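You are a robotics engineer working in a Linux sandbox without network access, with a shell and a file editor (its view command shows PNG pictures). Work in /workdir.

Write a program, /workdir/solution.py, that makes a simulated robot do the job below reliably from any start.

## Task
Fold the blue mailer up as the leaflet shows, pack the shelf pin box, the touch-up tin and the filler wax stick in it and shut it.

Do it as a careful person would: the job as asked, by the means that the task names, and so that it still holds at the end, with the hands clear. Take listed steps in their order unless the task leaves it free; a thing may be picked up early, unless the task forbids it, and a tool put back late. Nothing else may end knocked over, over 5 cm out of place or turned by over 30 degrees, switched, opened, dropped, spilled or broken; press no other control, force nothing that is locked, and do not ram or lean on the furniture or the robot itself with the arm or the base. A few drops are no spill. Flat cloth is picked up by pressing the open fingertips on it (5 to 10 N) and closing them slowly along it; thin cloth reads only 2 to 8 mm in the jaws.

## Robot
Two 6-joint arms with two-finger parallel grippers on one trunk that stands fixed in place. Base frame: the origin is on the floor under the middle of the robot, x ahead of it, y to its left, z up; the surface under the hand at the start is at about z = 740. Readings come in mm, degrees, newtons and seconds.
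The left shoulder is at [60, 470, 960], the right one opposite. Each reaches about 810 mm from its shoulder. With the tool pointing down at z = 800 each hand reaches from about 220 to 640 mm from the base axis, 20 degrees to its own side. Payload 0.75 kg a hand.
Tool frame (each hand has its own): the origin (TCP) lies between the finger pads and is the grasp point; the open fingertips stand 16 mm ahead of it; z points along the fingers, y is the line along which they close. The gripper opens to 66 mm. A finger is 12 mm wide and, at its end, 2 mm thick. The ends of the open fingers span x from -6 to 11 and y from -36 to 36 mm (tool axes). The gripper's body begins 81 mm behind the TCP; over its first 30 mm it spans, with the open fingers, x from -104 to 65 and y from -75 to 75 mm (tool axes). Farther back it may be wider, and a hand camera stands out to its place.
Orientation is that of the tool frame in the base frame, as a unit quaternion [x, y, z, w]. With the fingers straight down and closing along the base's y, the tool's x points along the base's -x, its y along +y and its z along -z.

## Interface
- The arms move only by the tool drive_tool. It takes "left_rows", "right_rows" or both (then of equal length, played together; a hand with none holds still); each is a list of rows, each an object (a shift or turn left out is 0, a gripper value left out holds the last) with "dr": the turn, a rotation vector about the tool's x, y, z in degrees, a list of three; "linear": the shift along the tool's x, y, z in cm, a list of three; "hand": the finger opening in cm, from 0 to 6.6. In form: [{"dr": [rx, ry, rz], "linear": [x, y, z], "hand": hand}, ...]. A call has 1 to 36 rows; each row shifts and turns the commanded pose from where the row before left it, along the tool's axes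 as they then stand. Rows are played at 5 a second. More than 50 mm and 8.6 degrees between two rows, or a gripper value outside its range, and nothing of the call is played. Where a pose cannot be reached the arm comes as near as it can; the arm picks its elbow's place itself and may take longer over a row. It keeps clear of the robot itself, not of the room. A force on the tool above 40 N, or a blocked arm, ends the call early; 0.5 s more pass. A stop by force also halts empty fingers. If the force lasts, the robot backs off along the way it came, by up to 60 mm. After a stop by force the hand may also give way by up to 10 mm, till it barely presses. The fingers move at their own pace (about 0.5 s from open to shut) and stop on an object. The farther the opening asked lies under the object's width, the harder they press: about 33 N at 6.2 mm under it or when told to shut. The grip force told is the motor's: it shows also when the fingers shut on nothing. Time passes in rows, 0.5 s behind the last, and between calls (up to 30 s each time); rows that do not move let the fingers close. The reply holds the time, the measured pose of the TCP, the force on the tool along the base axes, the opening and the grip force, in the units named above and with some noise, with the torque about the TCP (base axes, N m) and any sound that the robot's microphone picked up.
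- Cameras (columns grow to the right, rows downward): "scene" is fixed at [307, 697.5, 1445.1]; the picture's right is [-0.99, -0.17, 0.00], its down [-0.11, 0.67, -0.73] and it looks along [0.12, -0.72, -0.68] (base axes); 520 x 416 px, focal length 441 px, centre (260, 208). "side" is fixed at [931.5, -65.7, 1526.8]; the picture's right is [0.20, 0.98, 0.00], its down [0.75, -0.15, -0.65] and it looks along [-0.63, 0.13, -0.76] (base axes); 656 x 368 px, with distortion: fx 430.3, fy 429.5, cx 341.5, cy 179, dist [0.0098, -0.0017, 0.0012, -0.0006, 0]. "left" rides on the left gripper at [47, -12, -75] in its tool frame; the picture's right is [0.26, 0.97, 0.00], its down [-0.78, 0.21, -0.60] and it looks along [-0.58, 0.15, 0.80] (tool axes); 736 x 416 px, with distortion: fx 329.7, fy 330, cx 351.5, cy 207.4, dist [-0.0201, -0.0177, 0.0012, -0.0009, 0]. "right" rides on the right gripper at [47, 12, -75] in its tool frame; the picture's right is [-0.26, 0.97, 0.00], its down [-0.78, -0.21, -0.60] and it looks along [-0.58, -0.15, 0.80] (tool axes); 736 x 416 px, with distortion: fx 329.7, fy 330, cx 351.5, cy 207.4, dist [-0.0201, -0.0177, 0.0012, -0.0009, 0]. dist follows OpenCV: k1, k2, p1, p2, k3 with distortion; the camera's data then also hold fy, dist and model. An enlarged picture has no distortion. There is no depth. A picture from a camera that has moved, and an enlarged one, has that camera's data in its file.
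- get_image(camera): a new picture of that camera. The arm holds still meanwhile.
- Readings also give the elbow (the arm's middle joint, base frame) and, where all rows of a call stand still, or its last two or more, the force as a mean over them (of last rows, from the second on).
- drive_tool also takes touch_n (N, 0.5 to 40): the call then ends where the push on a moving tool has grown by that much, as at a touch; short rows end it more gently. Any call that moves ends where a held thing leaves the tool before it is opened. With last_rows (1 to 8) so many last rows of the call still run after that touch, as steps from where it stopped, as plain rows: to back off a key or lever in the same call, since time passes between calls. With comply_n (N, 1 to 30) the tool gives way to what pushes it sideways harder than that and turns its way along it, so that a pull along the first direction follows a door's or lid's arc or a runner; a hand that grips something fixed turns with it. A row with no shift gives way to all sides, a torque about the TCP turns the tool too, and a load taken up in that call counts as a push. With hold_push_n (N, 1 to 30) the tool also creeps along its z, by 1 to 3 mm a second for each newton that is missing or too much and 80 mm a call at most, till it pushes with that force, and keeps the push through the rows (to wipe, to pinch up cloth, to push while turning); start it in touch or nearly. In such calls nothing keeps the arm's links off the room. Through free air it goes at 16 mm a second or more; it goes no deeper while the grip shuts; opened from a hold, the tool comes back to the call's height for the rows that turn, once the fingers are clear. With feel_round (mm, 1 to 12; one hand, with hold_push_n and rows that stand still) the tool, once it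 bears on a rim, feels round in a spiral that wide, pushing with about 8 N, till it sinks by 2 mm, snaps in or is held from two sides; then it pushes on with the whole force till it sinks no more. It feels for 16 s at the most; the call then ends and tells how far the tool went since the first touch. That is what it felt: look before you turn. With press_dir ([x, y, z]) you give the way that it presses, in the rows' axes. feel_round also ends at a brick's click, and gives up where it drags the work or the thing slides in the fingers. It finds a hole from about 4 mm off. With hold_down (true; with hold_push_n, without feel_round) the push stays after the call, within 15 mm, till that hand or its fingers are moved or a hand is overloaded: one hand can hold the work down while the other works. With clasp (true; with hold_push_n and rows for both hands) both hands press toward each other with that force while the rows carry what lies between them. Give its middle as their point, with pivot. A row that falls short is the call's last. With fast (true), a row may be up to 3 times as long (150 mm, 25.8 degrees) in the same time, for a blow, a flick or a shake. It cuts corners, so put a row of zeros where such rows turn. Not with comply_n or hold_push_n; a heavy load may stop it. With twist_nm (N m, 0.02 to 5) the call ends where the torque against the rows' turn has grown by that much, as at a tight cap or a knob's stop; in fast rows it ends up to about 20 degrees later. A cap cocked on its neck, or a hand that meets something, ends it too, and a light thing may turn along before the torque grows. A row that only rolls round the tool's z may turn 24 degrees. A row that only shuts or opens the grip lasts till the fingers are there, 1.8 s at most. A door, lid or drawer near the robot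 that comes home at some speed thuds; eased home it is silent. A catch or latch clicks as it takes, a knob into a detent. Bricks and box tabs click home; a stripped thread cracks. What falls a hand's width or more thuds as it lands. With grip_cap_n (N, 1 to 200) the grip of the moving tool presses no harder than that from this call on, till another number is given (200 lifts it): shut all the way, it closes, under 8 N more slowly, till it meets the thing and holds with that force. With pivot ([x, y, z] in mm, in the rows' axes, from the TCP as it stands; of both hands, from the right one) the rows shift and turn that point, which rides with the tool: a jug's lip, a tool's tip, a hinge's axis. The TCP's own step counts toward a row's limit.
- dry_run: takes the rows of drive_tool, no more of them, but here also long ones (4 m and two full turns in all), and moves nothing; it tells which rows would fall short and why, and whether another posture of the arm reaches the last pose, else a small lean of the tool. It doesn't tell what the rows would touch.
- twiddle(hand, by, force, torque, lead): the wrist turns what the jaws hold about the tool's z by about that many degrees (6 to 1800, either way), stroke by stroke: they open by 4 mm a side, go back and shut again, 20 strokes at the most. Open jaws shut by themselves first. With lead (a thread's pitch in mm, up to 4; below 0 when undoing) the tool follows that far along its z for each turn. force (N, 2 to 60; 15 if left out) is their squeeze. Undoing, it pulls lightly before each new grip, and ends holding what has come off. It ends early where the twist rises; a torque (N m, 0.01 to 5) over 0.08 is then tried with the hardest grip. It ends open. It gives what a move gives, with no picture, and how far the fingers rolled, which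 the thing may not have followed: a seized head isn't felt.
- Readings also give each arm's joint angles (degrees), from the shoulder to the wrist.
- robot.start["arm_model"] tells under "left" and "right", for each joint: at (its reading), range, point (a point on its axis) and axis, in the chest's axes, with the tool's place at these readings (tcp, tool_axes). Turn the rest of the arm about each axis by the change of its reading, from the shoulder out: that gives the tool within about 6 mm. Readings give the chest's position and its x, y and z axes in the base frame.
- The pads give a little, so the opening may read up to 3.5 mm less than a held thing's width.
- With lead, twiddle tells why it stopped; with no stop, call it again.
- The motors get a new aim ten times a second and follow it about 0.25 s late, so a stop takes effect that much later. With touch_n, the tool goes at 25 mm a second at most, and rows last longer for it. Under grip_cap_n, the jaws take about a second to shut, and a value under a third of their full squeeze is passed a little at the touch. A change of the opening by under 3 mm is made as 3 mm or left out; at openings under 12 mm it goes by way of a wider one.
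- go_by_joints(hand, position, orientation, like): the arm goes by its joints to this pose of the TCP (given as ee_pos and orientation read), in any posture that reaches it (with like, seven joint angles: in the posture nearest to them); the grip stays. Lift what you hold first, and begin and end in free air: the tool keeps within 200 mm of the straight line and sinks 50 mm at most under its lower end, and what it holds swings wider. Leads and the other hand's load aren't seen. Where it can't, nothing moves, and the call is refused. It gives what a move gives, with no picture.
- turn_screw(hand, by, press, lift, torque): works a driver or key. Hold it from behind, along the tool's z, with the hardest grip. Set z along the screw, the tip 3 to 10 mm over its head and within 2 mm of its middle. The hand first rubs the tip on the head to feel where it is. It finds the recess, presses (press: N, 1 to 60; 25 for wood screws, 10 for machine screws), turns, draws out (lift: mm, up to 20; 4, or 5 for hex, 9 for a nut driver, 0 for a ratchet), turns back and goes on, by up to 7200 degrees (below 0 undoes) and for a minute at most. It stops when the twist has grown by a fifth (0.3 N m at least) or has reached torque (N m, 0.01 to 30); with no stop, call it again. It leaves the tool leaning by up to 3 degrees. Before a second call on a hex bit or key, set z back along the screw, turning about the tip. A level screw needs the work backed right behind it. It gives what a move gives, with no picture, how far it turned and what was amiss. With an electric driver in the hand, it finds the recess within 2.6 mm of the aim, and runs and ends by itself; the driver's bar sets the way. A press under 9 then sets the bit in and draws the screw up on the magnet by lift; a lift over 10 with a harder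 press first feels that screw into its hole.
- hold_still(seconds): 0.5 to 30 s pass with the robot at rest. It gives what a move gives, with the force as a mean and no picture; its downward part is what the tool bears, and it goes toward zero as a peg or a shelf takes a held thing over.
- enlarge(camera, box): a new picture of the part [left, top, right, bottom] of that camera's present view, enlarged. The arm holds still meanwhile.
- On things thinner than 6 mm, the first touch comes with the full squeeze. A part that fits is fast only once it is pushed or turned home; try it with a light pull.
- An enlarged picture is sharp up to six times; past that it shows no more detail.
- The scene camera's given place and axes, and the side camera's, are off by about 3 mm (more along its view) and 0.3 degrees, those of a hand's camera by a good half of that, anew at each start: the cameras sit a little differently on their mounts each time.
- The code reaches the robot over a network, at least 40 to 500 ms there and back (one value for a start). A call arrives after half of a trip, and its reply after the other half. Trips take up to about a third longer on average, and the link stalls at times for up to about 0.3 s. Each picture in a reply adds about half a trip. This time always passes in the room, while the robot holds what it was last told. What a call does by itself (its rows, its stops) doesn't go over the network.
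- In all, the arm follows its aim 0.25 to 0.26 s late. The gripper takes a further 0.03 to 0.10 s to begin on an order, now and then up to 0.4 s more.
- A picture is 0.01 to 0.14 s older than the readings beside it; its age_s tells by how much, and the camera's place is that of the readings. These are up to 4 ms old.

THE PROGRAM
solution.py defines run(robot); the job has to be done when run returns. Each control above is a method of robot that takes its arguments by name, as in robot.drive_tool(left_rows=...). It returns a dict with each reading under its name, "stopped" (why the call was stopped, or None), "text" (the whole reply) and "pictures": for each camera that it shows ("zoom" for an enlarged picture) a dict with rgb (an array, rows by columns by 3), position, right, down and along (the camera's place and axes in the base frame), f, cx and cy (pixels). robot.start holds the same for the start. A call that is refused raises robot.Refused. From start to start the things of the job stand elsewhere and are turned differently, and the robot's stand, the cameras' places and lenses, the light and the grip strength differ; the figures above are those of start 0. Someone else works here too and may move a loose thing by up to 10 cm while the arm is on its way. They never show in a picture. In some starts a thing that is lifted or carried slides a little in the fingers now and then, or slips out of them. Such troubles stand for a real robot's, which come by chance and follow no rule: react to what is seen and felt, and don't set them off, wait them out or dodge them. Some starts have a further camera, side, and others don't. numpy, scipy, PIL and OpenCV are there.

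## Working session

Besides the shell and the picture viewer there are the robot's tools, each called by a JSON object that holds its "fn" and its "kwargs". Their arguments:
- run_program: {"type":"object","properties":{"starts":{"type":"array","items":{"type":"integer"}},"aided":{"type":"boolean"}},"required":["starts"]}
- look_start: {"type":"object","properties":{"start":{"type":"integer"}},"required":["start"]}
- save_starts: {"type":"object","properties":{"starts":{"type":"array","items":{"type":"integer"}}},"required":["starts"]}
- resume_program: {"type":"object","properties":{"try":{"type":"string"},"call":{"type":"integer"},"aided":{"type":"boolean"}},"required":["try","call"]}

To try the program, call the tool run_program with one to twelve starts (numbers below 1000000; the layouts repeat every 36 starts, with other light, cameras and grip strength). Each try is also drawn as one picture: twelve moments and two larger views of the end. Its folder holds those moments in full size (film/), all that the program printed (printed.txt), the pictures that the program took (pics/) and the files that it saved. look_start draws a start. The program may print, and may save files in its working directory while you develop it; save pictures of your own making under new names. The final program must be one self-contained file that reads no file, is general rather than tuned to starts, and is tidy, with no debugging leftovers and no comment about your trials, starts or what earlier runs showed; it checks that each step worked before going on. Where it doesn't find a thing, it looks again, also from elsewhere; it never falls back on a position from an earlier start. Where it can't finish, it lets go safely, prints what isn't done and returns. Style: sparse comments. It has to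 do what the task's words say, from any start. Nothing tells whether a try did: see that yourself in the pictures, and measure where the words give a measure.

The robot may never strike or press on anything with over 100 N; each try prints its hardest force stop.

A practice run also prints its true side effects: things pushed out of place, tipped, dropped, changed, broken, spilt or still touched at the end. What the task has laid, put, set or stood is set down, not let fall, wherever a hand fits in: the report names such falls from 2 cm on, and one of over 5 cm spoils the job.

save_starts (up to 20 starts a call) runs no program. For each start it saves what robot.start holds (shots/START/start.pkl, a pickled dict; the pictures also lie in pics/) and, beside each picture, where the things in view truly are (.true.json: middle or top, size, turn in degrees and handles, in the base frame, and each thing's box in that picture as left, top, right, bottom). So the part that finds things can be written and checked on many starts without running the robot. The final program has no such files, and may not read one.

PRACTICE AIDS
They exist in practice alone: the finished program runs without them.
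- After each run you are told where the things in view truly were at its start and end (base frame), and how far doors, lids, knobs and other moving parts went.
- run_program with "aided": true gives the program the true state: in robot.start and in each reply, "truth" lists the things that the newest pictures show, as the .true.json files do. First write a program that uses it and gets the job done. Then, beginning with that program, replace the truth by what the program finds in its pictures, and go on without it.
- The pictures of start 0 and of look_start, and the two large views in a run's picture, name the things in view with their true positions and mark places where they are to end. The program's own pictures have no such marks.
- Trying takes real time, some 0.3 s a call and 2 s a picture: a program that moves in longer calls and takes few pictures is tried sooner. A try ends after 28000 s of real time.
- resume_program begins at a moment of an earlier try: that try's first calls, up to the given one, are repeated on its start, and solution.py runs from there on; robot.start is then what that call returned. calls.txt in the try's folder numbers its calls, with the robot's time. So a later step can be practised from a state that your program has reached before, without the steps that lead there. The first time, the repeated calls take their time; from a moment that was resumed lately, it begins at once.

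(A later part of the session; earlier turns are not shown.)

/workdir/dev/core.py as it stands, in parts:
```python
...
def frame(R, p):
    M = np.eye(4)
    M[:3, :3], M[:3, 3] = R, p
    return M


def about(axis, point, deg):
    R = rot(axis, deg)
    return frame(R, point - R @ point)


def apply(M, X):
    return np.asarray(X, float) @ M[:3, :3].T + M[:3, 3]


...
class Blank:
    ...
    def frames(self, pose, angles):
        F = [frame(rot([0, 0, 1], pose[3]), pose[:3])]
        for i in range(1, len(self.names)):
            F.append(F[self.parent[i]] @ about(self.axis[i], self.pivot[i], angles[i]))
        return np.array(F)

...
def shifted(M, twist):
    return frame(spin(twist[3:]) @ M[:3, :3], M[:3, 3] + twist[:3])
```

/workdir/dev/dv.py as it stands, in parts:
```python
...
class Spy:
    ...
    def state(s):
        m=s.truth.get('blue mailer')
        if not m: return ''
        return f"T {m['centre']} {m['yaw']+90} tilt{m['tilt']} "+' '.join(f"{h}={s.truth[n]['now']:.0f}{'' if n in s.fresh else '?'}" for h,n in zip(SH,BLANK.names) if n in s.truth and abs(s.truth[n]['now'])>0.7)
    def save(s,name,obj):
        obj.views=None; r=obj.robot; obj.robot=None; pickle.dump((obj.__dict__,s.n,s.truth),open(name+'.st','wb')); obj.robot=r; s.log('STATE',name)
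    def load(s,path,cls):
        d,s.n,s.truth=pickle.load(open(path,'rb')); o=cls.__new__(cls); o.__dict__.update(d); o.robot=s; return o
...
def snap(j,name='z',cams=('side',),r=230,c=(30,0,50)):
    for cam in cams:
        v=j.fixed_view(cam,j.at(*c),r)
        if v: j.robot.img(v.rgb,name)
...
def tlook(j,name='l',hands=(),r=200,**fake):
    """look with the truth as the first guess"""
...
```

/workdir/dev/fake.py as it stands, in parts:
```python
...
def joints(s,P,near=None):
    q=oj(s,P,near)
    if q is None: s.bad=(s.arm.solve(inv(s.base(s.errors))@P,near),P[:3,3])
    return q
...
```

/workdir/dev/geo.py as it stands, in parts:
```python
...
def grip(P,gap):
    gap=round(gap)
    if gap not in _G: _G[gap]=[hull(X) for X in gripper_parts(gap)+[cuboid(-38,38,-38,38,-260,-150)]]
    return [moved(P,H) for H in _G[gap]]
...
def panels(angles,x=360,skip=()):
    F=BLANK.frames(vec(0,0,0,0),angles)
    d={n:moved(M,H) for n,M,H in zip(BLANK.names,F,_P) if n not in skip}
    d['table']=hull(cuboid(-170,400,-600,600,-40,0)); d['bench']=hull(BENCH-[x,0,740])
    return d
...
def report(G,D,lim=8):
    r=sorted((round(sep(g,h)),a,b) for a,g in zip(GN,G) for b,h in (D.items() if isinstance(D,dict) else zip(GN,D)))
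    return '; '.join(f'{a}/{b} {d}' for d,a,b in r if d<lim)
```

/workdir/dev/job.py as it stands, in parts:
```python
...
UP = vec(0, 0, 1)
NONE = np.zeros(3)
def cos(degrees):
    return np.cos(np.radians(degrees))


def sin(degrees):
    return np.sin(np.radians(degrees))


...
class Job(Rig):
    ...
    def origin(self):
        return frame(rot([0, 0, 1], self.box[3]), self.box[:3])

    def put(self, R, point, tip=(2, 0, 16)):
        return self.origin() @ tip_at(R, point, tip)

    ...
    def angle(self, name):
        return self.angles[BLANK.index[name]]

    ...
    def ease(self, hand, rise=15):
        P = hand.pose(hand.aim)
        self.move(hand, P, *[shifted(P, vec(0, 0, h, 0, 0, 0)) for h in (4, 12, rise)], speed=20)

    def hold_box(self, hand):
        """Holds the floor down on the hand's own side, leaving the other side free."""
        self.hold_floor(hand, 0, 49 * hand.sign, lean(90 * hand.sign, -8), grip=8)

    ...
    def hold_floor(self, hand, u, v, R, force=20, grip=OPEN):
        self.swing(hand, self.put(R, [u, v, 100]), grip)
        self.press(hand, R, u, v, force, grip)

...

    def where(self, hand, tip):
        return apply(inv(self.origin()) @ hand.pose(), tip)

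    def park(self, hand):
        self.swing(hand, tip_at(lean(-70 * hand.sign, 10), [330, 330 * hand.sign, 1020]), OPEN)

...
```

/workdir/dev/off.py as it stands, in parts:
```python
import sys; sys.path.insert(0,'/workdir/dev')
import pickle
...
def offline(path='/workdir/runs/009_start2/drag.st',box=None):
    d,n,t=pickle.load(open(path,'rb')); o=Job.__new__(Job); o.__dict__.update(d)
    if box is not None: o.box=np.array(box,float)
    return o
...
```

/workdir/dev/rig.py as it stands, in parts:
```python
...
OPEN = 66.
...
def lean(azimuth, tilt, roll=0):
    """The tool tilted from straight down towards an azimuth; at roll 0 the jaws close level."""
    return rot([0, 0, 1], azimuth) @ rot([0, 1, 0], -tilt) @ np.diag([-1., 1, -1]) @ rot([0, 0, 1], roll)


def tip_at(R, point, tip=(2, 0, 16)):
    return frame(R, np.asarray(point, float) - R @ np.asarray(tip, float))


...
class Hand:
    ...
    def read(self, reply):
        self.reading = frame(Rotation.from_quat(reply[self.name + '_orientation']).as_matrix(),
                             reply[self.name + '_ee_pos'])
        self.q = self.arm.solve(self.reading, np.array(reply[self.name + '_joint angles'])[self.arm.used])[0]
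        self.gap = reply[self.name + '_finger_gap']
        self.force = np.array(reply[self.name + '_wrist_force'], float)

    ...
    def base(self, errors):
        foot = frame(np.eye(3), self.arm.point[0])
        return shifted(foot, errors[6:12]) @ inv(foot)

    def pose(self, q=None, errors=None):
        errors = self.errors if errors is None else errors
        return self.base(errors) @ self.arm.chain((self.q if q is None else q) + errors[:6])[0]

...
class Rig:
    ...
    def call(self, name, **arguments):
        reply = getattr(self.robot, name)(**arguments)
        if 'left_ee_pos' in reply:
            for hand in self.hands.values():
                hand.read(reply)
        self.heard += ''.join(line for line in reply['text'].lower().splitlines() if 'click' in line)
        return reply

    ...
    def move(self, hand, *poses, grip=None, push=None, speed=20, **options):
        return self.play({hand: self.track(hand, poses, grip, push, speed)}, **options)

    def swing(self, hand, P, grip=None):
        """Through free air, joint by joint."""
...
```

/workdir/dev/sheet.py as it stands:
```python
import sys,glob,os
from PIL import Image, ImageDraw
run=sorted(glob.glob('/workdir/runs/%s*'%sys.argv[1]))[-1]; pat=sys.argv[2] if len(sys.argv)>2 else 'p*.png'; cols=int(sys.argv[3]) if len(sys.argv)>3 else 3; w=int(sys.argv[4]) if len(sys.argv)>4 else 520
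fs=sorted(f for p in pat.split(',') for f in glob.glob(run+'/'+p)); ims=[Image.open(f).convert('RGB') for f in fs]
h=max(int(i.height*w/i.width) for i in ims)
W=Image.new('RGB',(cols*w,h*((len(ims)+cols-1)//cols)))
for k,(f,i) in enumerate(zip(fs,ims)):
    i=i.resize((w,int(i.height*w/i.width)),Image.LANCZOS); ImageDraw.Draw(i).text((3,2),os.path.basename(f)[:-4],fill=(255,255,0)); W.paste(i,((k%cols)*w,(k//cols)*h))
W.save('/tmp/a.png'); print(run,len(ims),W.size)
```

View /tmp/a.png

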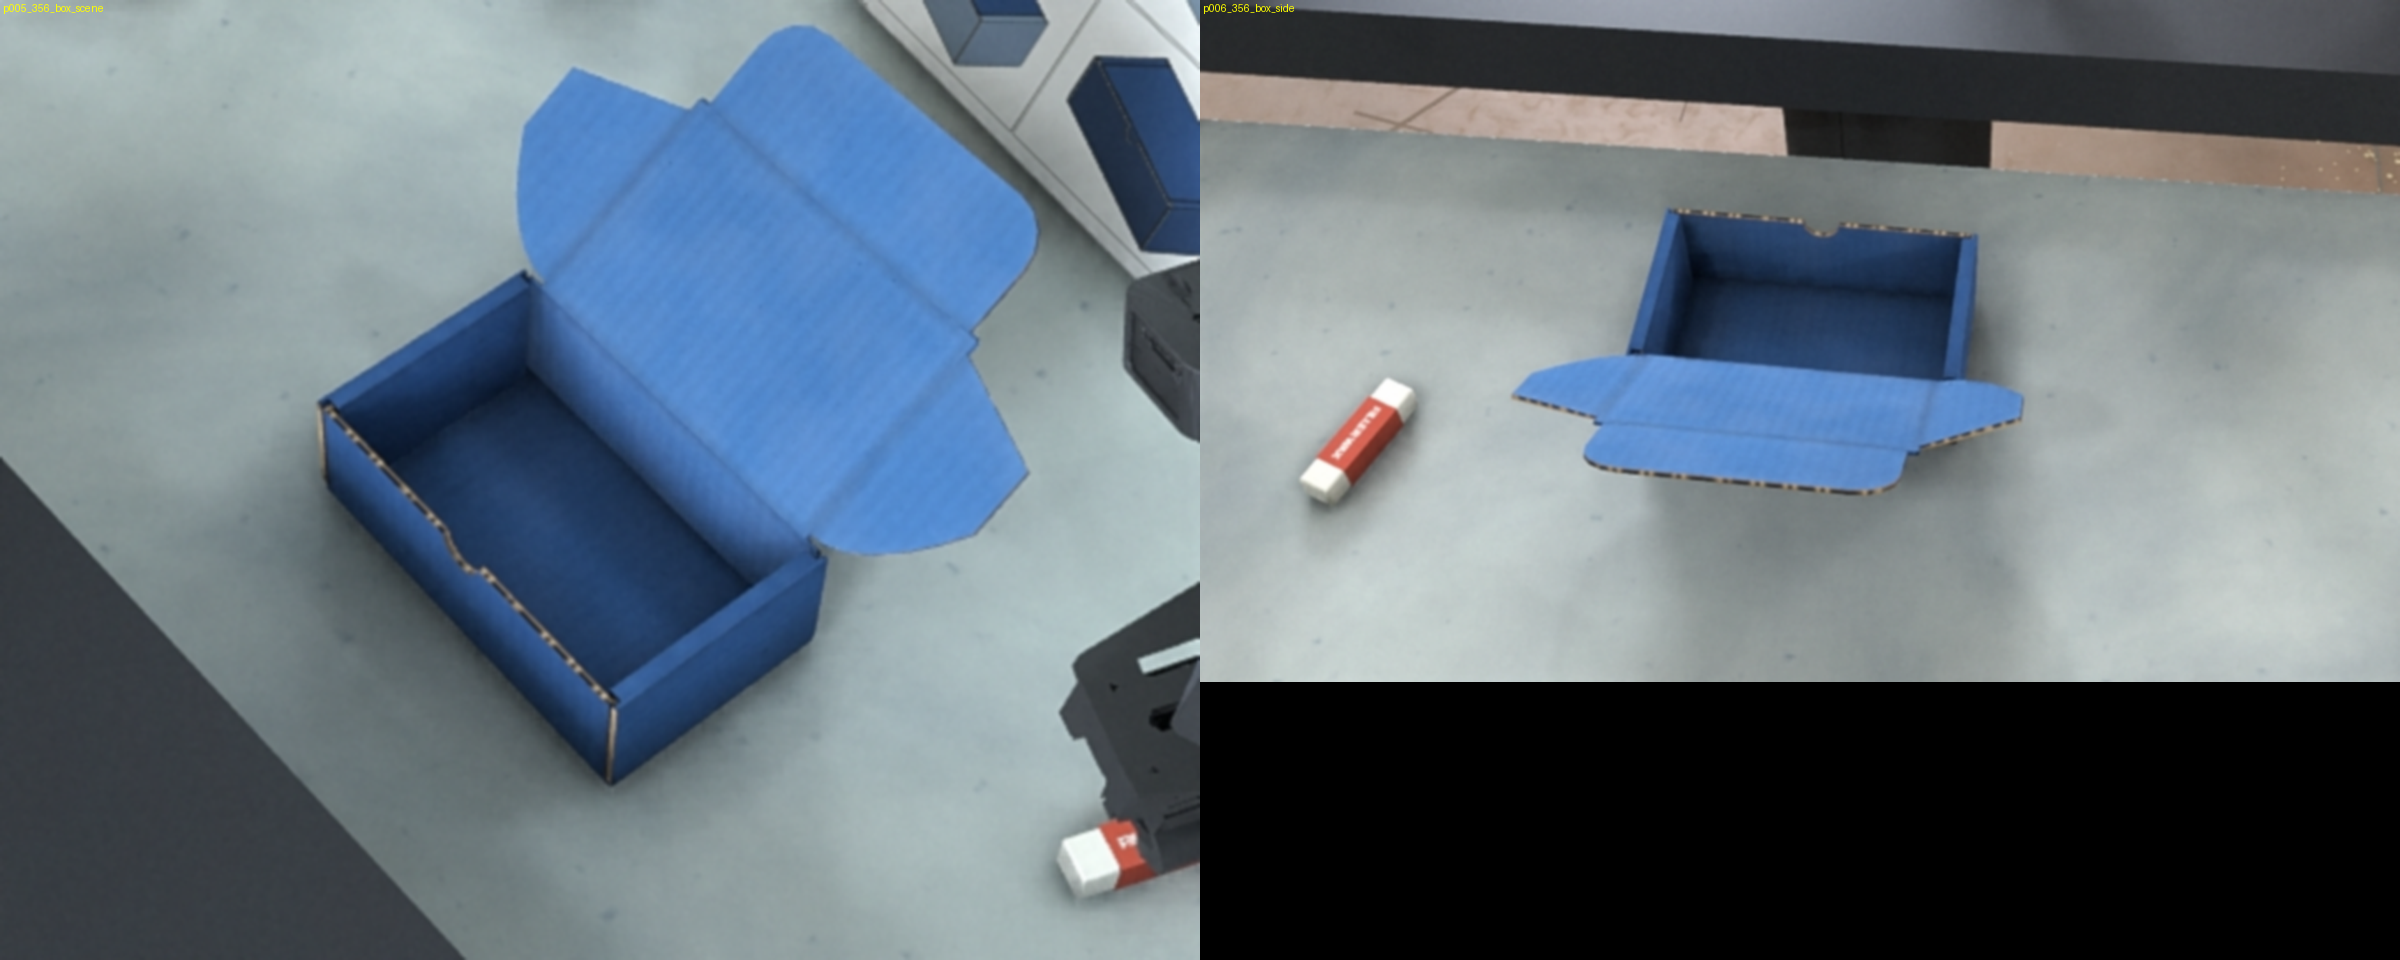

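```bash
cd /workdir && cat dev/off.py && python3 - <<'EOF'
s=open('dev/job.py').read()
new='''    def lid_axes(self, slope):
        """Along the lid, to the left, and away from the lid's inner face."""
        return self.origin() @ frame(rot([0, 1, 0], -slope), [54, 0, 62.3])

    def lid_slope(self):
        return self.angle('back') + self.angle('lid')

    def from_side(self, hand, slant, point, tip=(2, 0, 16)):
        """A pose in the lid's axes with the jaws square to the lid."""
        y, z = -hand.sign * UP, vec(-sin(slant), -hand.sign * cos(slant), 0)
        return tip_at(np.c_[np.cross(y, z), y, z], point, tip)

    def bend_flap(self, hand, grasp, hinge, axis, goal):
        """Takes one of the lid's flaps between the jaws and turns it about its hinge."""
        lid = self.lid_axes(self.lid_slope())

        def at(angle, back=0):
            return lid @ about(axis, vec(*hinge), angle) @ grasp @ frame(np.eye(3), [0, 0, -back])

        self.swing(hand, shifted(at(0, 85), vec(0, 0, 60, 0, 0, 0)), 40)
        self.move(hand, at(0, 65), at(0), speed=15)
        self.move(hand, *[at(0)] * 4, grip=0, grip_cap_n=200)
        self.robot.log('flap', hand.gap, hand.force, self.robot.state())
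        self.move(hand, *[at(angle) for angle in np.linspace(0, goal, 9)[1:]], speed=15)
        self.robot.log('bent', hand.gap, hand.force, self.robot.state())
        self.call('hold_still', seconds=3)
        self.move(hand, at(0.85 * goal), at(0.7 * goal), speed=15)
        self.move(hand, at(0.6 * goal), at(0.6 * goal), at(0.55 * goal, 70), grip=35, speed=15)

    def bend_tuck(self, hand, goal=112):
        self.bend_flap(hand, self.from_side(hand, 38, [120, 42 * hand.sign, 0]), (104.3, 0, 0), (0, -1, 0), goal)

    def bend_wing(self, hand, goal=102):
        s = hand.sign
        self.bend_flap(hand, self.from_side(hand, 22, [52, 95 * s, 0]), (0, 82 * s, 0), (s, 0, 0), goal)

    def wing_pose(self, hand, angle, clear=0):
        """One fingertip on the wing's back, the other behind the lid."""
        s, r = hand.sign, 38
        v, n = 82 + r * cos(angle) + 1.5 * sin(angle) + clear, r * sin(angle) - 1.5 * cos(angle)
        gap = n + np.interp(angle, [85, 115], [12, 1.5])
        return self.lid_axes(self.lid_slope()) @ self.from_side(hand, 22, [58, s * v, n], (2, -s * gap / 2, 16)), gap

    def squeeze_wing(self, hand, goal):
        rest = self.angle(hand.name + ' wing')
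        start, gap = self.wing_pose(hand, rest, 30)
        self.swing(hand, shifted(start, vec(0, 25 * hand.sign, 50, 0, 0, 0)), gap)
        self.move(hand, start)
        poses, gaps = zip(*[self.wing_pose(hand, angle) for angle in np.linspace(rest, goal, 8)])
        self.move(hand, *poses, grip=gaps, speed=8)
        self.robot.log('wing', hand.gap, hand.force, self.robot.state())
        self.call('hold_still', seconds=12)
        self.robot.log('held', hand.gap, hand.force, self.robot.state())
        poses, gaps = zip(*[self.wing_pose(hand, *stage) for stage in ((130, 0), (110, 0), (85, 0), (85, 50))])
        self.move(hand, *poses, grip=gaps, speed=12)

    def where(self, hand, tip):'''
s=s.replace("    def where(self, hand, tip):",new)
open('dev/job.py','w').write(s)
EOF
cat > /tmp/g1.py <<'EOF'
import sys; sys.path.insert(0,'/workdir/dev')
from geo import *
j=offline('/workdir/runs/050_start2/box.st',vec(360,0,740,0))
O=inv(j.origin()); base=np.full(17,90.); base[0]=0
def ang(lid=-54,tuck=0,lw=0,rw=0):
    a=base.copy()
    for n,x in (('lid',lid),('tuck',tuck),('left wing',lw),('right wing',rw)): a[BLANK.index[n]]=x
    return a
for slope in (25,36,48):
  j.angles=ang(slope-90); lid=j.lid_axes(slope); print('slope',slope)
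  for h in (j.right,):
    s=h.sign; H=grip(O@j.put(lean(-90*s,-8),[-5,-49*s,3]),40); q=None
    for t in (0,55,112):
        P=lid@about((0,-1,0),vec(104.3,0,0),t)@j.from_side(h,38,[120,42*s,0]); q=h.joints(P); G=grip(O@P,3)
        print(' tuck',t,None if q is None else q.round(),report(G,panels(ang(slope-90,t),skip=['tuck'])),'|',report(G,H,25))
    for a in (0,50,102):
        P=lid@about((s,0,0),vec(0,82*s,0),a)@j.from_side(h,22,[52,95*s,0]); q=h.joints(P); G=grip(O@P,3 if a else 40)
        print(' wing',a,None if q is None else q.round(),report(G,panels(ang(slope-90,60,rw=a),skip=['right wing'])),'|',report(G,H,25))
    for a in (50,90,120,150):
        P,g=j.wing_pose(h,a); q=h.joints(P); G=grip(O@P,g)
        print(' sq',a,round(g),None if q is None else q.round(),report(G,panels(ang(slope-90,60,rw=a))),'|',report(G,H,25))
EOF
python3 /tmp/g1.py
```

```text
import sys; sys.path.insert(0,'/workdir/dev')
import pickle
from job import *
np.set_printoptions(precision=1,suppress=True,linewidth=200)
def offline(path='/workdir/runs/009_start2/drag.st',box=None):
    d,n,t=pickle.load(open(path,'rb')); o=Job.__new__(Job); o.__dict__.update(d)
    if box is not None: o.box=np.array(box,float)
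    return o
def _samples():
    out=[]
    for o,eq in zip(BLANK.outline,BLANK.sides):
        lo,hi=o.min(0),o.max(0); g=np.stack(np.meshgrid(np.arange(lo[0],hi[0],3),np.arange(lo[1],hi[1],3)),-1).reshape(-1,2)
        g=g[(g@eq[:,:2].T+eq[:,2]).max(1)<=0]
        e=np.vstack([np.linspace(o[k-1],o[k],int(norm(o[k]-o[k-1])/2)+2) for k in range(len(o))]); g=np.vstack([g,e])
        out.append(np.vstack([np.c_[g,np.zeros(len(g))],np.c_[g,np.full(len(g),3.)]]))
    return out
SAMP=_samples(); PN=['f+','f-','rail','body','block','cam']
def A(**kw):
    a=FLAT.copy(); sh=[''.join(w[0] for w in n.split()) if ' ' in n else n for n in BLANK.names]
    for k,v in kw.items():
        for i,n in enumerate(sh):
            if n==k or (n[1:]==k and n[0] in 'lr' and n!='lid'): a[i]=v
    return a
def clear(P,gap,angles,lim=6,x=345,other=None):
    """P: tool pose in blank axes"""
    F=BLANK.frames(vec(0,0,0,0),angles); res=[]
    for pn,X in zip(PN,gripper_parts(gap)):
        W=apply(P,X); eq=ConvexHull(W).equations
        if W[:,2].min()<lim: res.append((pn,'table',W[:,2].min()))
        for n,M,S in zip(BLANK.names,F,SAMP):
            d=(apply(M,S)@eq[:,:3].T+eq[:,3]).max(1).min()
            if d<lim: res.append((pn,n,d))
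        D=np.vstack([np.linspace(a,b,8) for a in W for b in W])
        d=np.maximum(D[:,0]+x-172,D[:,2]-93).min()
        if d<lim+6: res.append((pn,'bench',d))
        if other is not None:
            for qn,Y in zip(PN,gripper_parts(other[1])):
                V=apply(other[0],Y); e2=ConvexHull(V).equations; D2=np.vstack([np.linspace(a,b,8) for a in V for b in V])
                d=min((D@e2[:,:3].T+e2[:,3]).max(1).min(),(D2@eq[:,:3].T+eq[:,3]).max(1).min())
                if d<lim+14: res.append((pn,'other '+qn,d))
    return '; '.join(f'{a}/{b} {d:.0f}' for a,b,d in res)
slope 25
 tuck 0 None  | 
 tuck 55 [ 28.  47.  67.  62.  58. -87.]  | 
 tuck 112 [ 36.  34. 104. 137.  28. 158.] f+/lid 7; f+/right wing 7 | 
 wing 0 [ 19.  58.  77.  86.  82. -67.]  | 
 wing 50 [ 31.  35.  88.  48.  46. -14.]  | 
 wing 102 [47. 54. 44. -6. 87. 54.]  | 
 sq 50 40 [ 18.  56.  78.  85.  83. -67.] f+/right wing -3 | 
 sq 90 48 [ 20.  56.  76.  87.  82. -65.] f+/right wing -2 | 
 sq 120 35 [ 22.  57.  74.  88.  80. -64.] f+/right wing -2; f-/lid -1; f-/right wing -1 | 
 sq 150 22 [ 24.  59.  71.  89.  79. -63.] f+/right wing -2; f-/lid -1; f-/right wing 0 | 
slope 36
 tuck 0 None  | 
 tuck 55 [ 30.  39.  79.  65.  48. -98.]  | 
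 tuck 112 [ 39.  33. 109. 155.  34. 134.] f+/lid 7; f+/right wing 7 | 
 wing 0 [ 20.  53.  82.  85.  78. -78.]  | 
 wing 50 [ 33.  29.  98.  51.  33. -22.]  | 
 wing 102 [ 51.  45.  61. -15.  75.  62.]  | 
 sq 50 40 [ 18.  51.  84.  84.  79. -78.] f+/right wing -3 | 
 sq 90 48 [ 21.  51.  82.  86.  77. -76.] f+/right wing -2 | 
 sq 120 35 [ 23.  52.  80.  87.  76. -75.] f+/right wing -2; f-/lid -1; f-/right wing -1 | 
 sq 150 22 [ 24.  54.  77.  88.  75. -73.] f+/right wing -2; f-/lid -1; f-/right wing 0 | 
slope 48
 tuck 0 [ 25.  58.  46.  66.  83. -55.]  | 
 tuck 55 [  33.   31.   91.   72.   37. -113.]  | 
 tuck 112 [ 42.  32. 114. 168.  44. 114.] f+/lid 7; f+/right wing 7 | 
 wing 0 [ 20.  47.  88.  86.  73. -90.]  | 
 wing 50 [ 37.  24. 107.  61.  19. -37.]  | 
 wing 102 [ 55.  39.  73. -27.  65.  75.]  | rail/wrist 21
 sq 50 40 [ 19.  45.  91.  85.  74. -90.] f+/right wing -3 | 
 sq 90 48 [ 22.  45.  89.  86.  72. -89.] f+/right wing -2 | 
 sq 120 35 [ 24.  46.  87.  88.  70. -87.] f+/right wing -2; f-/lid -1; f-/right wing -1 | 
 sq 150 22 [ 25.  48.  84.  88.  70. -86.] f+/right wing -2; f-/lid -1; f-/right wing 0 | 
```

```bash
cd /workdir && cat > /tmp/g2.py <<'EOF'
exec(open('/tmp/g1.py').read().split('for slope in')[0])
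for slope in (25,36):
  j.angles=ang(slope-90); lid=j.lid_axes(slope); print('slope',slope)
  h=j.right; s=h.sign; H=grip(O@j.put(lean(-90*s,-8),[-5,-49*s,3]),40)
  for slant,b in ((10,128),(20,126),(28,124)):
    q=None
    for t in (-1,0,55,112):
        P=lid@about((0,-1,0),vec(104.3,0,0),max(t,0))@j.from_side(h,slant,[b,42*s,0])@frame(np.eye(3),[0,0,-65*(t<0)]); q=h.joints(P,q); G=grip(O@P,3 if t>=0 else 40)
        print(' ',slant,t,None if q is None else q.round(),report(G,panels(ang(slope-90,max(t,0)),skip=['tuck'])),'|',report(G,H,25))
EOF
python3 /tmp/g2.py
```

```text
slope 25
  10 -1 [ 15.  60.  66.  94.  80. -61.]  | 
  10 0 [ 22.  63.  61.  97.  75. -59.] cam/right wing 3 | 
  10 55 [  24.   51.   79.  100.   65. -120.] cam/right wing 1 | 
  10 112 None cam/right wing -4; f+/lid -2; f+/right wing -2; rail/right wing 0 | 
  20 -1 [ 15.  67.  47.  84.  87. -48.]  | 
  20 0 None  | 
  20 55 [  25.   48.   77.   88.   60. -109.]  | 
  20 112 None cam/right wing 2; f+/lid 7; f+/right wing 7 | 
  28 -1 None  | 
  28 0 None  | 
  28 55 [ 26.  47.  73.  77.  58. -99.]  | 
  28 112 None cam/right wing 7 | 
slope 36
  10 -1 [ 16.  53.  74.  93.  78. -73.]  | 
  10 0 [ 23.  56.  69.  97.  73. -71.] cam/right wing 3 | 
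  10 55 [  25.   46.   86.  103.   62. -133.] cam/right wing 1 | 
  10 112 None cam/right wing -4; f+/lid -2; f+/right wing -2; rail/right wing 0 | 
  20 -1 [ 16.  58.  59.  83.  83. -61.]  | 
  20 0 [ 22.  60.  57.  85.  77. -60.]  | 
  20 55 [  26.   42.   85.   92.   55. -123.]  | 
  20 112 None cam/right wing 2; f+/lid 7; f+/right wing 7 | 
  28 -1 [ 17.  64.  42.  76.  89. -50.]  | 
  28 0 [ 23.  65.  44.  78.  83. -51.]  | 
  28 55 [  28.   40.   83.   81.   51. -113.]  | 
  28 112 None cam/right wing 7 | 
```

```bash
cd /workdir && cat > /tmp/g2.py <<'EOF'
exec(open('/tmp/g1.py').read().split('for slope in')[0])
for slope in (22,36,50):
  j.angles=ang(slope-90); lid=j.lid_axes(slope); print('slope',slope)
  h=j.right; s=h.sign; H=grip(O@j.put(lean(-90*s,-8),[-5,-49*s,3]),40)
  for slant,b in ((10,132),(15,130)):
    q=None
    for t in (-1,0,55,112):
        P=lid@about((0,-1,0),vec(104.3,0,0),max(t,0))@j.from_side(h,slant,[b,42*s,0])@frame(rot([0,0,1],180),[4,0,-65*(t<0)]); q=h.joints(P,q); G=grip(O@P,3 if t>=0 else 40)
        print(' ',slant,t,None if q is None else q.round(),report(G,panels(ang(slope-90,max(t,0)),skip=['tuck'])),'|',report(G,H,25))
EOF
python3 /tmp/g2.py
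```

```text
slope 22
  10 -1 [ 15.  62.  65.  94.  81. 122.]  | 
  10 0 [ 22.  65.  59.  97.  75. 124.]  | 
  10 55 [ 24.  52.  77. 100.  65.  64.]  | 
  10 112 [ 27.  47.  93. 116.  61.  -9.] f-/lid -5; f-/right wing -5; rail/right wing -1 | 
  15 -1 [ 15.  65.  56.  89.  84. 128.]  | 
  15 0 [ 21.  67.  52.  92.  78. 130.]  | 
  15 55 [24. 51. 76. 94. 63. 69.]  | 
  15 112 [ 28.  45.  96. 118.  56.  -9.] f-/lid -1; f-/right wing -1; rail/right wing 1 | 
slope 36
  10 -1 [ 16.  53.  74.  93.  78. 107.]  | 
  10 0 [ 23.  56.  69.  97.  73. 109.]  | 
  10 55 [ 25.  46.  86. 103.  63.  47.]  | 
  10 112 [ 28.  44.  99. 121.  62. -26.] f-/lid -5; f-/right wing -5; rail/right wing -1 | 
  15 -1 [ 16.  55.  68.  88.  80. 113.]  | 
  15 0 [ 22.  58.  64.  91.  75. 114.]  | 
  15 55 [25. 44. 86. 98. 59. 51.]  | 
  15 112 [ 29.  41. 102. 125.  57. -28.] f-/lid -1; f-/right wing -1; rail/right wing 1 | 
slope 50
  10 -1 [17. 45. 85. 94. 75. 91.]  | 
  10 0 [24. 48. 79. 98. 69. 93.]  | 
  10 55 [ 27.  39.  95. 108.  60.  29.]  | 
  10 112 [ 30.  41. 104. 126.  64. -44.] f-/lid -5; f-/right wing -5; rail/right wing -1 | 
  15 -1 [17. 45. 80. 88. 76. 97.]  | 
  15 0 [24. 49. 75. 92. 70. 98.]  | 
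  15 55 [ 28.  37.  96. 105.  55.  32.]  | 
  15 112 [ 31.  39. 107. 132.  61. -47.] f-/lid -1; f-/right wing -1; rail/right wing 1 | 
```

```bash
cd /workdir && python3 - <<'EOF'
s=open('dev/job.py').read()
s=s.replace("""    def bend_tuck(self, hand, goal=112):
        self.bend_flap(hand, self.from_side(hand, 38, [120, 42 * hand.sign, 0]), (104.3, 0, 0), (0, -1, 0), goal)
""","""    def bend_tuck(self, hand, goal=108):
        grasp = self.from_side(hand, 17, [132, 42 * hand.sign, 0]) @ frame(rot([0, 0, 1], 180), [4, 0, 0])
        self.bend_flap(hand, grasp, (104.3, 0, 0), (0, -1, 0), goal)
""")
s=s.replace("""self.hold_floor(hand, 0, 49 * hand.sign, lean(90 * hand.sign, -8), grip=8)""","""self.hold_floor(hand, 0, 49 * hand.sign, lean(90 * hand.sign, -8), grip=grip)""").replace("def hold_box(self, hand):","def hold_box(self, hand, grip=8):")
open('dev/job.py','w').write(s)
EOF
cat > solution.py <<'EOF'
import sys; sys.path.insert(0,'/workdir/dev')
from dv import *
from job import *
def run(robot):
    spy=Spy(robot); j=spy.load('/workdir/runs/050_start2/box.st',Job)
    L,Rr=j.left,j.right
    j.hold_box(L,36); tlook(j,'held')
    j.bend_tuck(Rr); j.move(Rr,shifted(Rr.pose(Rr.aim),vec(0,-30,40,0,0,0))); j.park(Rr); tlook(j,'tuck',tuck=55)
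    spy.save('tuck',j)
    j.bend_wing(Rr); tlook(j,'wing',right_wing=50); spy.save('wing',j)
    if j.angle('right wing')<30: return
    j.squeeze_wing(Rr,148); j.park(Rr); tlook(j,'wing2',right_wing=90); spy.save('wing2',j)
EOF
python3 dev/fake.py
```

```text
left [ 23. -13.  79.   7.  49. -41.] [ 53.  45. 110.   9.  77. 139.] step 6.9
right [  9. -16.  61. -14.  32. -81.] [ 51.  57. 112. 127.  86. 121.] step 11.2
```

{"fn": "resume_program", "kwargs": {"try": "050_start2", "call": 356, "aided": true}}

```text
start 2: the program ran to its end; ended at 837 s after 34 calls; force stops 0; side effects: sp box is still touched; picture: runs/051_start2/film.png
truly, at the start (base frame, mm): blue mailer middle [355.0, 51.0, 741.0], turned -98.0 degrees; shelf pin box middle [428.0, 408.0, 749.0], turned -58.0 degrees; blue mailer inside top [359.0, 51.0, 743.0], turned -98.0 degrees; touch-up tin middle [602.0, 251.0, 749.0], turned -122.0 degrees; filler wax stick middle [445.0, -258.0, 748.0], turned -22.0 degrees; blue mailer right outer wall middle [338.0, -71.0, 741.0], turned to -0.0 degrees (shut 90.0, open 0.0); blue mailer right wall top middle [333.0, -105.0, 741.0], turned to 0.0 degrees (shut 90.0, open 0.0); blue mailer right back ear middle [421.0, -73.0, 741.0], turned to 0.0 degrees (shut 90.0, open 0.0); blue mailer right front ear middle [257.0, -50.0, 741.0], turned to -0.0 degrees (shut 90.0, open 0.0); blue mailer right inner wall middle [328.0, -138.0, 741.0], turned to 0.0 degrees (shut 90.0, open 0.0); blue mailer left inner wall middle [381.0, 241.0, 741.0], turned to 0.0 degrees (shut 90.0, open 0.0); blue mailer back wall middle [439.0, 40.0, 741.0], turned to -0.0 degrees (shut 90.0, open 0.0); blue mailer left wall top middle [376.0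, 208.0, 741.0], turned to 0.0 degrees (shut 90.0, open 0.0); blue mailer front wall middle [271.0, 63.0, 741.0], turned to 0.0 degrees (shut 90.0, open 0.0); blue mailer right lid wing middle [506.0, -75.0, 741.0], turned to 0.0 degrees (shut 90.0, open 0.0); blue mailer left outer wall middle [372.0, 174.0, 741.0], turned to -0.0 degrees (shut 90.0, open 0.0)
truly, at the end (base frame, mm): blue mailer middle [356.0, -4.0, 741.0], turned -91.0 degrees; shelf pin box middle [428.0, 408.0, 749.0], turned -58.0 degrees; blue mailer inside top [360.0, -4.0, 743.0], turned -91.0 degrees; touch-up tin middle [602.0, 251.0, 749.0], turned -122.0 degrees; filler wax stick middle [445.0, -258.0, 748.0], turned -22.0 degrees; blue mailer left inner wall middle [358.0, 82.0, 773.0], turned to 90.1 degrees (shut 90.0, open 0.0); blue mailer left outer wall middle [358.0, 89.0, 772.0], turned to 89.5 degrees (shut 90.0, open 0.0); blue mailer left front ear middle [327.0, 86.0, 771.0], turned to 89.5 degrees (shut 90.0, open 0.0); blue mailer left wall top middle [358.0, 86.0, 803.0], turned to 89.2 degrees (shut 90.0, open 0.0); blue mailer front wall middle [302.0, -3.0, 772.0], turned to 89.5 degrees (shut 90.0, open 0.0); blue mailer back wall middle [410.0, -5.0, 772.0], turned to 90.2 degrees (shut 90.0, open 0.0); blue mailer lid middle [454.0, -6.0, 830.0], turned to -58.9 degrees (shut 90.0, open 0.0); blue mailer right inner wall middle [354.0, -91.0, 772.0], turned to 89.0 degrees (shut 90.0, open 0.0); blue mailer left lid wing middle [454.0, 97.0, 835.0], turned to 14.9 degrees (shut 90.0, open 0.0); blue mailer right front ear middle [324.0, -94.0, 771.0], turned to 89.5 degrees (shut 90.0, open 0.0); blue mailer right outer wall middle [354.0, -98.0, 772.0], turned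 to 89.5 degrees (shut 90.0, open 0.0)
truly, parts that move: blue mailer right outer wall turns from 90 (shut) to 0 (open) degrees: -0 at the start, -0 to 90.6 on the way, 89.5 at the end; blue mailer right wall top turns from 90 (shut) to 0 (open) degrees: 0 at the start, 0 to 98.6 on the way, 90.4 at the end; blue mailer right back ear turns from 90 (shut) to 0 (open) degrees: 0 at the start, 0 to 97.6 on the way, 89.5 at the end; blue mailer right front ear turns from 90 (shut) to 0 (open) degrees: -0 at the start, -0 to 99.2 on the way, 89.5 at the end; blue mailer right inner wall turns from 90 (shut) to 0 (open) degrees: 0 at the start, -0.9 to 105.9 on the way, 89 at the end; blue mailer left inner wall turns from 90 (shut) to 0 (open) degrees: 0 at the start, 0 to 90.1 on the way, 90.1 at the end; blue mailer back wall turns from 90 (shut) to 0 (open) degrees: -0 at the start, -0 to 90.4 on the way, 90.2 at the end; blue mailer left wall top turns from 90 (shut) to 0 (open) degrees: 0 at the start, 0 to 89.3 on the way, 89.2 at the end
```

```bash
cd /workdir && cat > dev/r.sh <<'EOF'
#!/bin/bash
d=$(ls -d /workdir/runs/$1* | tail -1); cat $d/log.txt | sed -E 's/ (lfe|lbe|rfe|rbe|lo|lt|li|ro|rt|ri|front|back)=(88|89|90|91)\??//g; s/ tilt0//; s/\.0([],])/\1/g' | cut -c1-230; tail -3 $d/printed.txt | cut -c1-300
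EOF
dev/r.sh 051; python3 dev/sheet.py 051 'p*scene.png' 4 450
```

```text
361 LOOK held [357.4  -2.5 740.   -1.4] 0.91 T [356, -5, 741] -1.0 lid=-54 lw=15
365 flap 1.8 [-10.1  -5.9   3.3] T [356, -5, 741] -1.0 lid=-56 tuck=1 lw=15?
366 bent 1.8 [2.1 0.8 5.2] T [356, -5, 741] -1.0 lid=-53 tuck=106 lw=15?
373 LOOK tuck [357.2  -2.3 740.   -1.4] 0.9 T [356, -5, 741] -1.0 lid=-55 tuck=59? lw=15
373 STATE tuck
376 flap 2.0 [-6.5 -4.5  4.9] T [356, -5, 741] -1.0 lid=-56 tuck=59? lw=15?
377 bent 1.8 [-6.  -6.4  0.9] T [356, -5, 741] -1.0 lid=-54 tuck=59 lw=15? rw=101
382 LOOK wing [357.2  -2.3 740.   -1.4] 0.9 T [356, -5, 741] -1.0 lid=-55 tuck=59? lw=15 rw=56
382 STATE wing
385 wing 20.9 [-7.1 -6.1  3.8] T [356, -4, 741] -1.0 lid=-56 tuck=59 lw=15? rw=149
386 held 21.1 [-1.5 -1.9  3. ] T [356, -4, 741] -1.0 lid=-57 tuck=59 lw=15? rw=151
390 LOOK wing2 [357.3  -1.7 740.   -1.3] 0.91 T [356, -4, 741] -1.0 lid=-59 tuck=59? lw=15 rw=90?
390 STATE wing2
/workdir/runs/051_start2 4 (1800, 360)
```

```bash
cd /workdir; python3 - <<'EOF'
s=open('dev/job.py').read()
new='''    def hold_rim(self, hand):
        """Holds the box down by a side wall's outer corner, clear of the lid."""
        s = hand.sign

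        def at(v, w):
            return self.put(lean(-90 * s, 45, -90 * s), [-5, s * v, w], (2, -s * 4.5, 16))

        self.swing(hand, at(135, 120), 9)
        self.move(hand, at(105, 69), at(89, 67.5), speed=10)
        self.move(hand, at(89, 64), at(89, 63.5), push=[NONE, -20 * UP], speed=4)

    def lid_pose(self, hand, slope, along, pitch, gap=None, tuck=None, clear=0):
        """One fingertip behind the lid, the other beyond its end or, if tuck is given, bending the tuck that far."""
        s, along_lid, face = hand.sign, vec(cos(slope), 0, sin(slope)), vec(-sin(slope), 0, cos(slope))
        R = rot([0, 1, 0], -pitch) @ lean(-90 * s, 32)
        tip = vec(54, 20 * s, 62.3) + along * along_lid - (2 + clear) * face
        if tuck is not None:
            normal = vec(sin(slope + tuck), 0, -cos(slope + tuck))
            gap = (vec(54, 0, 62.3) + 104.3 * along_lid + 2 * normal - tip) @ normal / (s * R[:, 1] @ normal) * s * s
        return self.put(R, tip, (6, -s * abs(gap) / 2 * np.sign(s * R[0, 1]) * -1, 16)), abs(gap)

    def where(self, hand, tip):'''
s=s.replace("    def where(self, hand, tip):",new)
open('dev/job.py','w').write(s)
EOF
python3 - <<'EOF'
import sys; sys.path.insert(0,'/workdir/dev')
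from off import *
for s in (1,-1): print(s, lean(-90*s,32).round(2).T)
EOF
```

```text
1 [[-0.   0.8 -0.5]
 [ 1.   0.   0. ]
 [ 0.  -0.5 -0.8]]
-1 [[-0.  -0.8 -0.5]
 [-1.   0.   0. ]
 [ 0.   0.5 -0.8]]
```

```bash
cd /workdir && python3 - <<'EOF'
s=open('dev/job.py').read()
a=s.index("    def lid_pose("); b=s.index("    def where(")
new='''    def lid_pose(self, hand, slope, along, pitch, gap, tuck=None, clear=0):
        """One fingertip behind the lid; the other is beyond its end, or bends the tuck as far as given."""
        s, way, face = hand.sign, vec(cos(slope), 0, sin(slope)), vec(-sin(slope), 0, cos(slope))
        R = rot([0, 1, 0], -pitch) @ lean(-90 * s, 32)
        tip = along * way - (1.5 + clear) * face
        if tuck is not None:
            normal = vec(sin(slope + tuck), 0, -cos(slope + tuck))
            gap = ((104.3 * way - tip) @ normal + 2.5) / (-s * R[:, 1] @ normal)
        return self.put(R, tip + [54, 20 * s, 62.3], (8, s * gap / 2, 16)), gap

    def close_lid(self, hand):
        def follow(*stages, **options):
            poses, gaps = zip(*[self.lid_pose(hand, *stage) for stage in stages])
            self.move(hand, *poses, grip=gaps, **options)
            self.robot.log('lid', stages[-1], hand.gap, hand.force, self.heard, self.robot.state())
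            self.snap('lid')

        rest, self.heard = self.lid_slope(), ''
        start = shifted(self.lid_pose(hand, rest, 90, 0, 40)[0], np.r_[self.origin()[:3, :3] @ vec(20, 0, 0), NONE])
        self.swing(hand, start @ frame(np.eye(3), [0, 0, -90]), 40)
        self.move(hand, start, speed=12)
        follow(*[(slope, 90, 0, np.interp(slope, [45, 85], [36, OPEN])) for slope in np.linspace(rest, 100, 7)], speed=10)
        follow((112, 92, 2, OPEN), (124, 94, 5, OPEN), (132, 92, 8, OPEN), speed=6)
        follow((136, 84, 10, 0, 75), (140, 76, 12, 0, 92), (143, 70, 14, 0, 114), speed=5)
        follow((148, 66, 15, 0, 113), (153, 62, 16, 0, 111), (158, 60, 16, 0, 107), speed=4)
        follow((159, 62, 14, OPEN), (165, 72, 6, OPEN), (172, 76, 0, OPEN), speed=4)
        follow((180, 78, 0, OPEN), (180.5, 78, 0, OPEN), speed=4, push=[NONE, -6 * UP])
        self.call('hold_still', seconds=15)
        self.robot.log('shut', hand.force, self.heard, self.robot.state())
        self.ease(hand, 60)

'''
s=s[:a]+new+s[b:]
open('dev/job.py','w').write(s)
EOF
cat > /tmp/g2.py <<'EOF'
exec(open('/tmp/g1.py').read().split('for slope in')[0])
h=j.left; s=h.sign
Ph=j.put(lean(90*s,45,90*s),[-5,-s*89,64],(2,s*4.5,16)); H=grip(O@Ph,9); print(j.right.joints(Ph))
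q=None
for st in [(31,90,0,40,None,10),(31,90,0,36),(45,90,0,36),(65,90,0,51),(85,90,0,66),(100,90,0,66),(112, 92, 2, OPEN), (124, 94, 5, OPEN), (132, 92, 8, OPEN),(136, 84, 10, 0, 75), (140, 76, 12, 0, 92), (143, 70, 14, 0, 114),(148, 66, 15, 0, 113), (153, 62, 16, 0, 111), (158, 60, 16, 0, 107),(159, 62, 14, OPEN), (165, 72, 6, OPEN), (172, 76, 0, OPEN),(180, 78, 0, OPEN)]:
    P,g=j.lid_pose(h,*st); q=h.joints(P,q); G=grip(O@P,g)
    t=st[4] if len(st)>4 and st[4] else (59 if st[0]<150 else np.interp(st[0],[158,180],[103,90]))
    D=panels(ang(st[0]-90,t,90,90)); front=apply(O@P,[8,-s*g/2,16]); F=BLANK.frames(vec(0,0,0,0),ang(st[0]-90,t,90,90))[BLANK.index['tuck']]
    print(st,round(g),None if q is None else q.round(),'r',round(apply(inv(F),front)[0]-219),'tip',apply(F,[274.7,0,0])[[0,2]].round(),report(G,D,6),'|',report(G,H,25),'|',report(H,{k:v for k,v in D.items() if k in ('lid','tuck','right wing','table')},10))
EOF
python3 /tmp/g2.py
```

```text
[ 36.2  27.4 117.2  86.5  33.1 -35.5]
(31, 90, 0, 40, None, 10) 40 [ 39.  46.  63.  32.  54. -65.] r -17 tip [145. 172.] f+/lid -12; f+/tuck -9; cam/tuck 1; rail/tuck 4 |  | 
(31, 90, 0, 36) 36 [ 39.  45.  63.  31.  55. -64.] r -9 tip [145. 172.] f+/tuck -14; f+/lid -4 |  | 
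(45, 90, 0, 36) 36 [ 40.  42.  66.  31.  55. -63.] r 0 tip [116. 190.] f+/tuck -14; f+/lid -4 |  | 
(65, 90, 0, 51) 51 [ 43.  35.  74.  31.  52. -61.] r 20 tip [ 68. 204.] f+/tuck -11; f+/lid -9 |  | 
(85, 90, 0, 66) 66 [ 46.  29.  82.  31.  48. -60.] r 45 tip [ 19. 200.] f+/lid -2; f+/tuck -1 |  | f+/right wing 7
(100, 90, 0, 66) 66 [ 48.  27.  87.  31.  46. -59.] r 53 tip [-15. 186.] f+/lid -1; f+/tuck 3 |  | f+/right wing 6
(112, 92, 2, 66.0) 66 [ 50.  24.  93.  30.  41. -58.] r 57 tip [-40. 169.] f+/lid -1; f+/tuck 5 |  | f+/right wing 5
(124, 94, 5, 66.0) 66 [ 53.  22.  98.  28.  34. -57.] r 59 tip [-60. 147.] f+/lid -1; f-/tuck 3; f+/tuck 5 |  | f+/right wing 4
(132, 92, 8, 66.0) 66 [ 55.  21. 102.  26.  29. -55.] r 58 tip [-71. 131.] f+/lid -1; f-/tuck 1 |  | f+/right wing 4
(136, 84, 10, 0, 75) 61 [ 55.  22. 103.  25.  25. -56.] r 50 tip [-69. 107.] f+/lid -1; f-/tuck 1 |  | f+/right wing 4
(140, 76, 12, 0, 92) 48 [ 55.  24. 103.  24.  23. -57.] r 36 tip [-61.  86.] f+/lid -1; f-/tuck 0 |  | f+/right wing 4
(143, 70, 14, 0, 114) 39 [ 55.  25. 103.  23.  20. -57.] r 30 tip [-43.  71.] f+/lid -1; f-/tuck 0 |  | f+/right wing 4
(148, 66, 15, 0, 113) 42 [ 56.  25. 104.  23.  18. -57.] r 31 tip [-45.  63.] f+/lid -1; f-/tuck 0 |  | f+/right wing 4
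(153, 62, 16, 0, 111) 46 [ 56.  26. 105.  22.  16. -56.] r 31 tip [-46.  55.] f+/lid -1; f-/tuck 0 |  | f+/right wing 4
(158, 60, 16, 0, 107) 49 [ 56.  27. 105.  23.  15. -57.] r 29 tip [-49.  46.] f+/lid 0; f-/tuck 0 |  | f+/right wing 4
(159, 62, 14, 66.0) 66 [ 57.  26. 106.  26.  16. -59.] r 33 tip [-53.  45.] f+/lid -1 |  | f+/right wing 4; f+/lid 9
(165, 72, 6, 66.0) 66 [ 55.  27. 104.  35.  24. -64.] r 17 tip [-54.  34.] f+/lid 0 |  | f+/right wing 4; f+/lid 7
(172, 76, 0, 66.0) 66 [ 54.  28. 102.  40.  29. -67.] r 5 tip [-54.  21.] f+/lid 0 |  | f+/right wing 4; f+/lid 5
(180, 78, 0, 66.0) 66 [ 54.  29. 103.  42.  28. -69.] r -1 tip [-52.   7.] f+/lid 0 |  | f+/lid 4; f+/right wing 5
```

```bash
cd /workdir && python3 - <<'EOF'
s=open('dev/job.py').read()
s=s.replace("def lid_pose(self, hand, slope, along, pitch, gap, tuck=None, clear=0):","def lid_pose(self, hand, slope, along, pitch, gap, tuck=None):")
s=s.replace("tip = along * way - (1.5 + clear) * face","tip = along * way - np.interp(slope, [30, 95], [9.5, 1.5]) * face")
a=s.index("        start = shifted(self.lid_pose("); b=s.index("        self.call('hold_still', seconds=15)")
s=s[:a]+'''        start = shifted(self.lid_pose(hand, rest, 102, 0, 50)[0], np.r_[self.origin()[:3, :3] @ vec(20, 0, 0), NONE])
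        self.swing(hand, start @ frame(np.eye(3), [0, 0, -90]), 50)
        self.move(hand, start, speed=12)
        follow(*[(slope, np.interp(slope, [30, 90], [102, 95]), 0, np.interp(slope, [45, 80], [40, OPEN]))
                 for slope in np.linspace(rest, 100, 7)], speed=10)
        follow((112, 95, 2, OPEN), (124, 95, 4, OPEN), (132, 92, 6, OPEN), speed=6)
        follow((136, 83, 8, 0, 75), (140, 73, 9, 0, 92), (143, 64, 10, 0, 112), speed=5)
        follow((148, 61, 10, 0, 112), (153, 57, 10, 0, 111), (158, 54, 10, 0, 107), speed=4)
        follow((159, 58, 10, OPEN), (165, 72, 5, OPEN), (172, 76, 0, OPEN), speed=4)
        follow((180, 78, 0, OPEN), (180.5, 78, 0, OPEN), speed=4, push=[NONE, -6 * UP])
'''+s[b:]
open('dev/job.py','w').write(s)
t=open('/tmp/g2.py').read()
a=t.index("for st in"); b=t.index("    P,g=j.lid_pose")
t=t[:a]+"for st in [(25,102,0,40),(31,102,0,40),(45,100,0,40),(65,98,0,55),(85,95.5,0,66),(100,95,0,66),(112, 95, 2, OPEN), (124, 95, 4, OPEN), (132, 92, 6, OPEN),(136, 83, 8, 0, 75), (140, 73, 9, 0, 92), (143, 64, 10, 0, 112),(148, 61, 10, 0, 112), (153, 57, 10, 0, 111), (158, 54, 10, 0, 107),(159, 58, 10, OPEN)]:\n"+t[b:]
open('/tmp/g2.py','w').write(t)
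EOF
python3 /tmp/g2.py | cut -c1-150
cat > solution.py <<'EOF'
import sys; sys.path.insert(0,'/workdir/dev')
from dv import *
from job import *
def run(robot):
    spy=Spy(robot); j=spy.load('/workdir/runs/051_start2/wing2.st',Job)
    L,Rr=j.left,j.right
    j.ease(L,110); j.park(L); j.hold_box(Rr,36); tlook(j,'held')
    j.bend_wing(L); tlook(j,'wing',left_wing=50)
    if j.angle('left wing')<30: return
    j.squeeze_wing(L,148); j.park(L); j.ease(Rr,110); j.park(Rr); tlook(j,'flaps',left_wing=90); spy.save('flaps',j)
    j.hold_rim(Rr); tlook(j,'rim'); spy.save('rim',j)
    j.close_lid(L); j.park(L); tlook(j,'shut'); j.ease(Rr,60); j.park(Rr); j.call('hold_still',seconds=20); tlook(j,'end')
EOF
python3 dev/fake.py
```

```text
[ 36.2  27.4 117.2  86.5  33.1 -35.5]
(25, 102, 0, 40) 40 [ 38.  49.  58.  31.  56. -64.] r -13 tip [156. 162.] f+/tuck -1; f+/lid 0; f-/lid 5 |  | 
(31, 102, 0, 40) 40 [ 38.  47.  59.  31.  57. -64.] r -9 tip [145. 172.] f+/lid 1; f+/tuck 1 |  | 
(45, 100, 0, 40) 40 [ 40.  43.  63.  30.  56. -63.] r 1 tip [116. 190.] f+/lid 0; f+/tuck 0 |  | 
(65, 98, 0, 55) 55 [ 42.  35.  72.  30.  53. -61.] r 23 tip [ 68. 204.] f+/lid 0; f+/tuck 0 |  | 
(85, 95.5, 0, 66) 66 [ 46.  29.  82.  30.  49. -59.] r 47 tip [ 19. 200.] f+/lid 0; f+/tuck 0 |  | f+/right wing 7
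(100, 95, 0, 66) 66 [ 48.  26.  87.  30.  46. -58.] r 56 tip [-15. 186.] f+/lid -1; f+/tuck 2 |  | f+/right wing 6
(112, 95, 2, 66.0) 66 [ 50.  24.  93.  30.  41. -58.] r 59 tip [-40. 169.] f+/lid -1; f+/tuck 4 |  | f+/right wing 5
(124, 95, 4, 66.0) 66 [ 53.  22.  97.  29.  36. -57.] r 60 tip [-60. 147.] f+/lid -1; f-/tuck 3; f+/tuck 5 |  | f+/right wing 4
(132, 92, 6, 66.0) 66 [ 54.  22. 101.  28.  31. -56.] r 58 tip [-71. 131.] f+/lid -1; f-/tuck 1 |  | f+/right wing 4
(136, 83, 8, 0, 75) 58 [ 54.  23. 101.  27.  28. -58.] r 47 tip [-69. 107.] f+/lid -1; f-/tuck 1 |  | f+/right wing 4
(140, 73, 9, 0, 92) 50 [ 54.  25. 101.  28.  26. -59.] r 36 tip [-61.  86.] f+/lid -1; f-/tuck 0 |  | f+/right wing 4
(143, 64, 10, 0, 112) 45 [ 54.  26. 101.  29.  25. -61.] r 33 tip [-45.  72.] f+/lid -1; f-/tuck 0 |  | f+/right wing 4
(148, 61, 10, 0, 112) 46 [ 54.  27. 101.  30.  24. -62.] r 31 tip [-46.  63.] f+/lid -1; f-/tuck 0 |  | f+/right wing 4
(153, 57, 10, 0, 111) 49 [ 54.  27. 102.  31.  23. -63.] r 29 tip [-46.  55.] f+/lid -1; f-/tuck 0 |  | f+/right wing 4
(158, 54, 10, 0, 107) 53 [ 54.  28. 102.  32.  22. -64.] r 27 tip [-49.  46.] f+/lid 0; f-/tuck 0 |  | f+/right wing 4
(159, 58, 10, 66.0) 66 [ 55.  27. 104.  32.  21. -63.] r 30 tip [-53.  45.] f+/lid -1 |  | f+/right wing 4; f+/lid 9
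left [ 11. -15.  49. -13.  21. -72.] [ 55.  58. 111.  85.  91. 140.] step 9.0
right [ 21. -16.  81.   8.  32. -49.] [ 52.  43. 124.  89.  76. 142.] step 6.8
```

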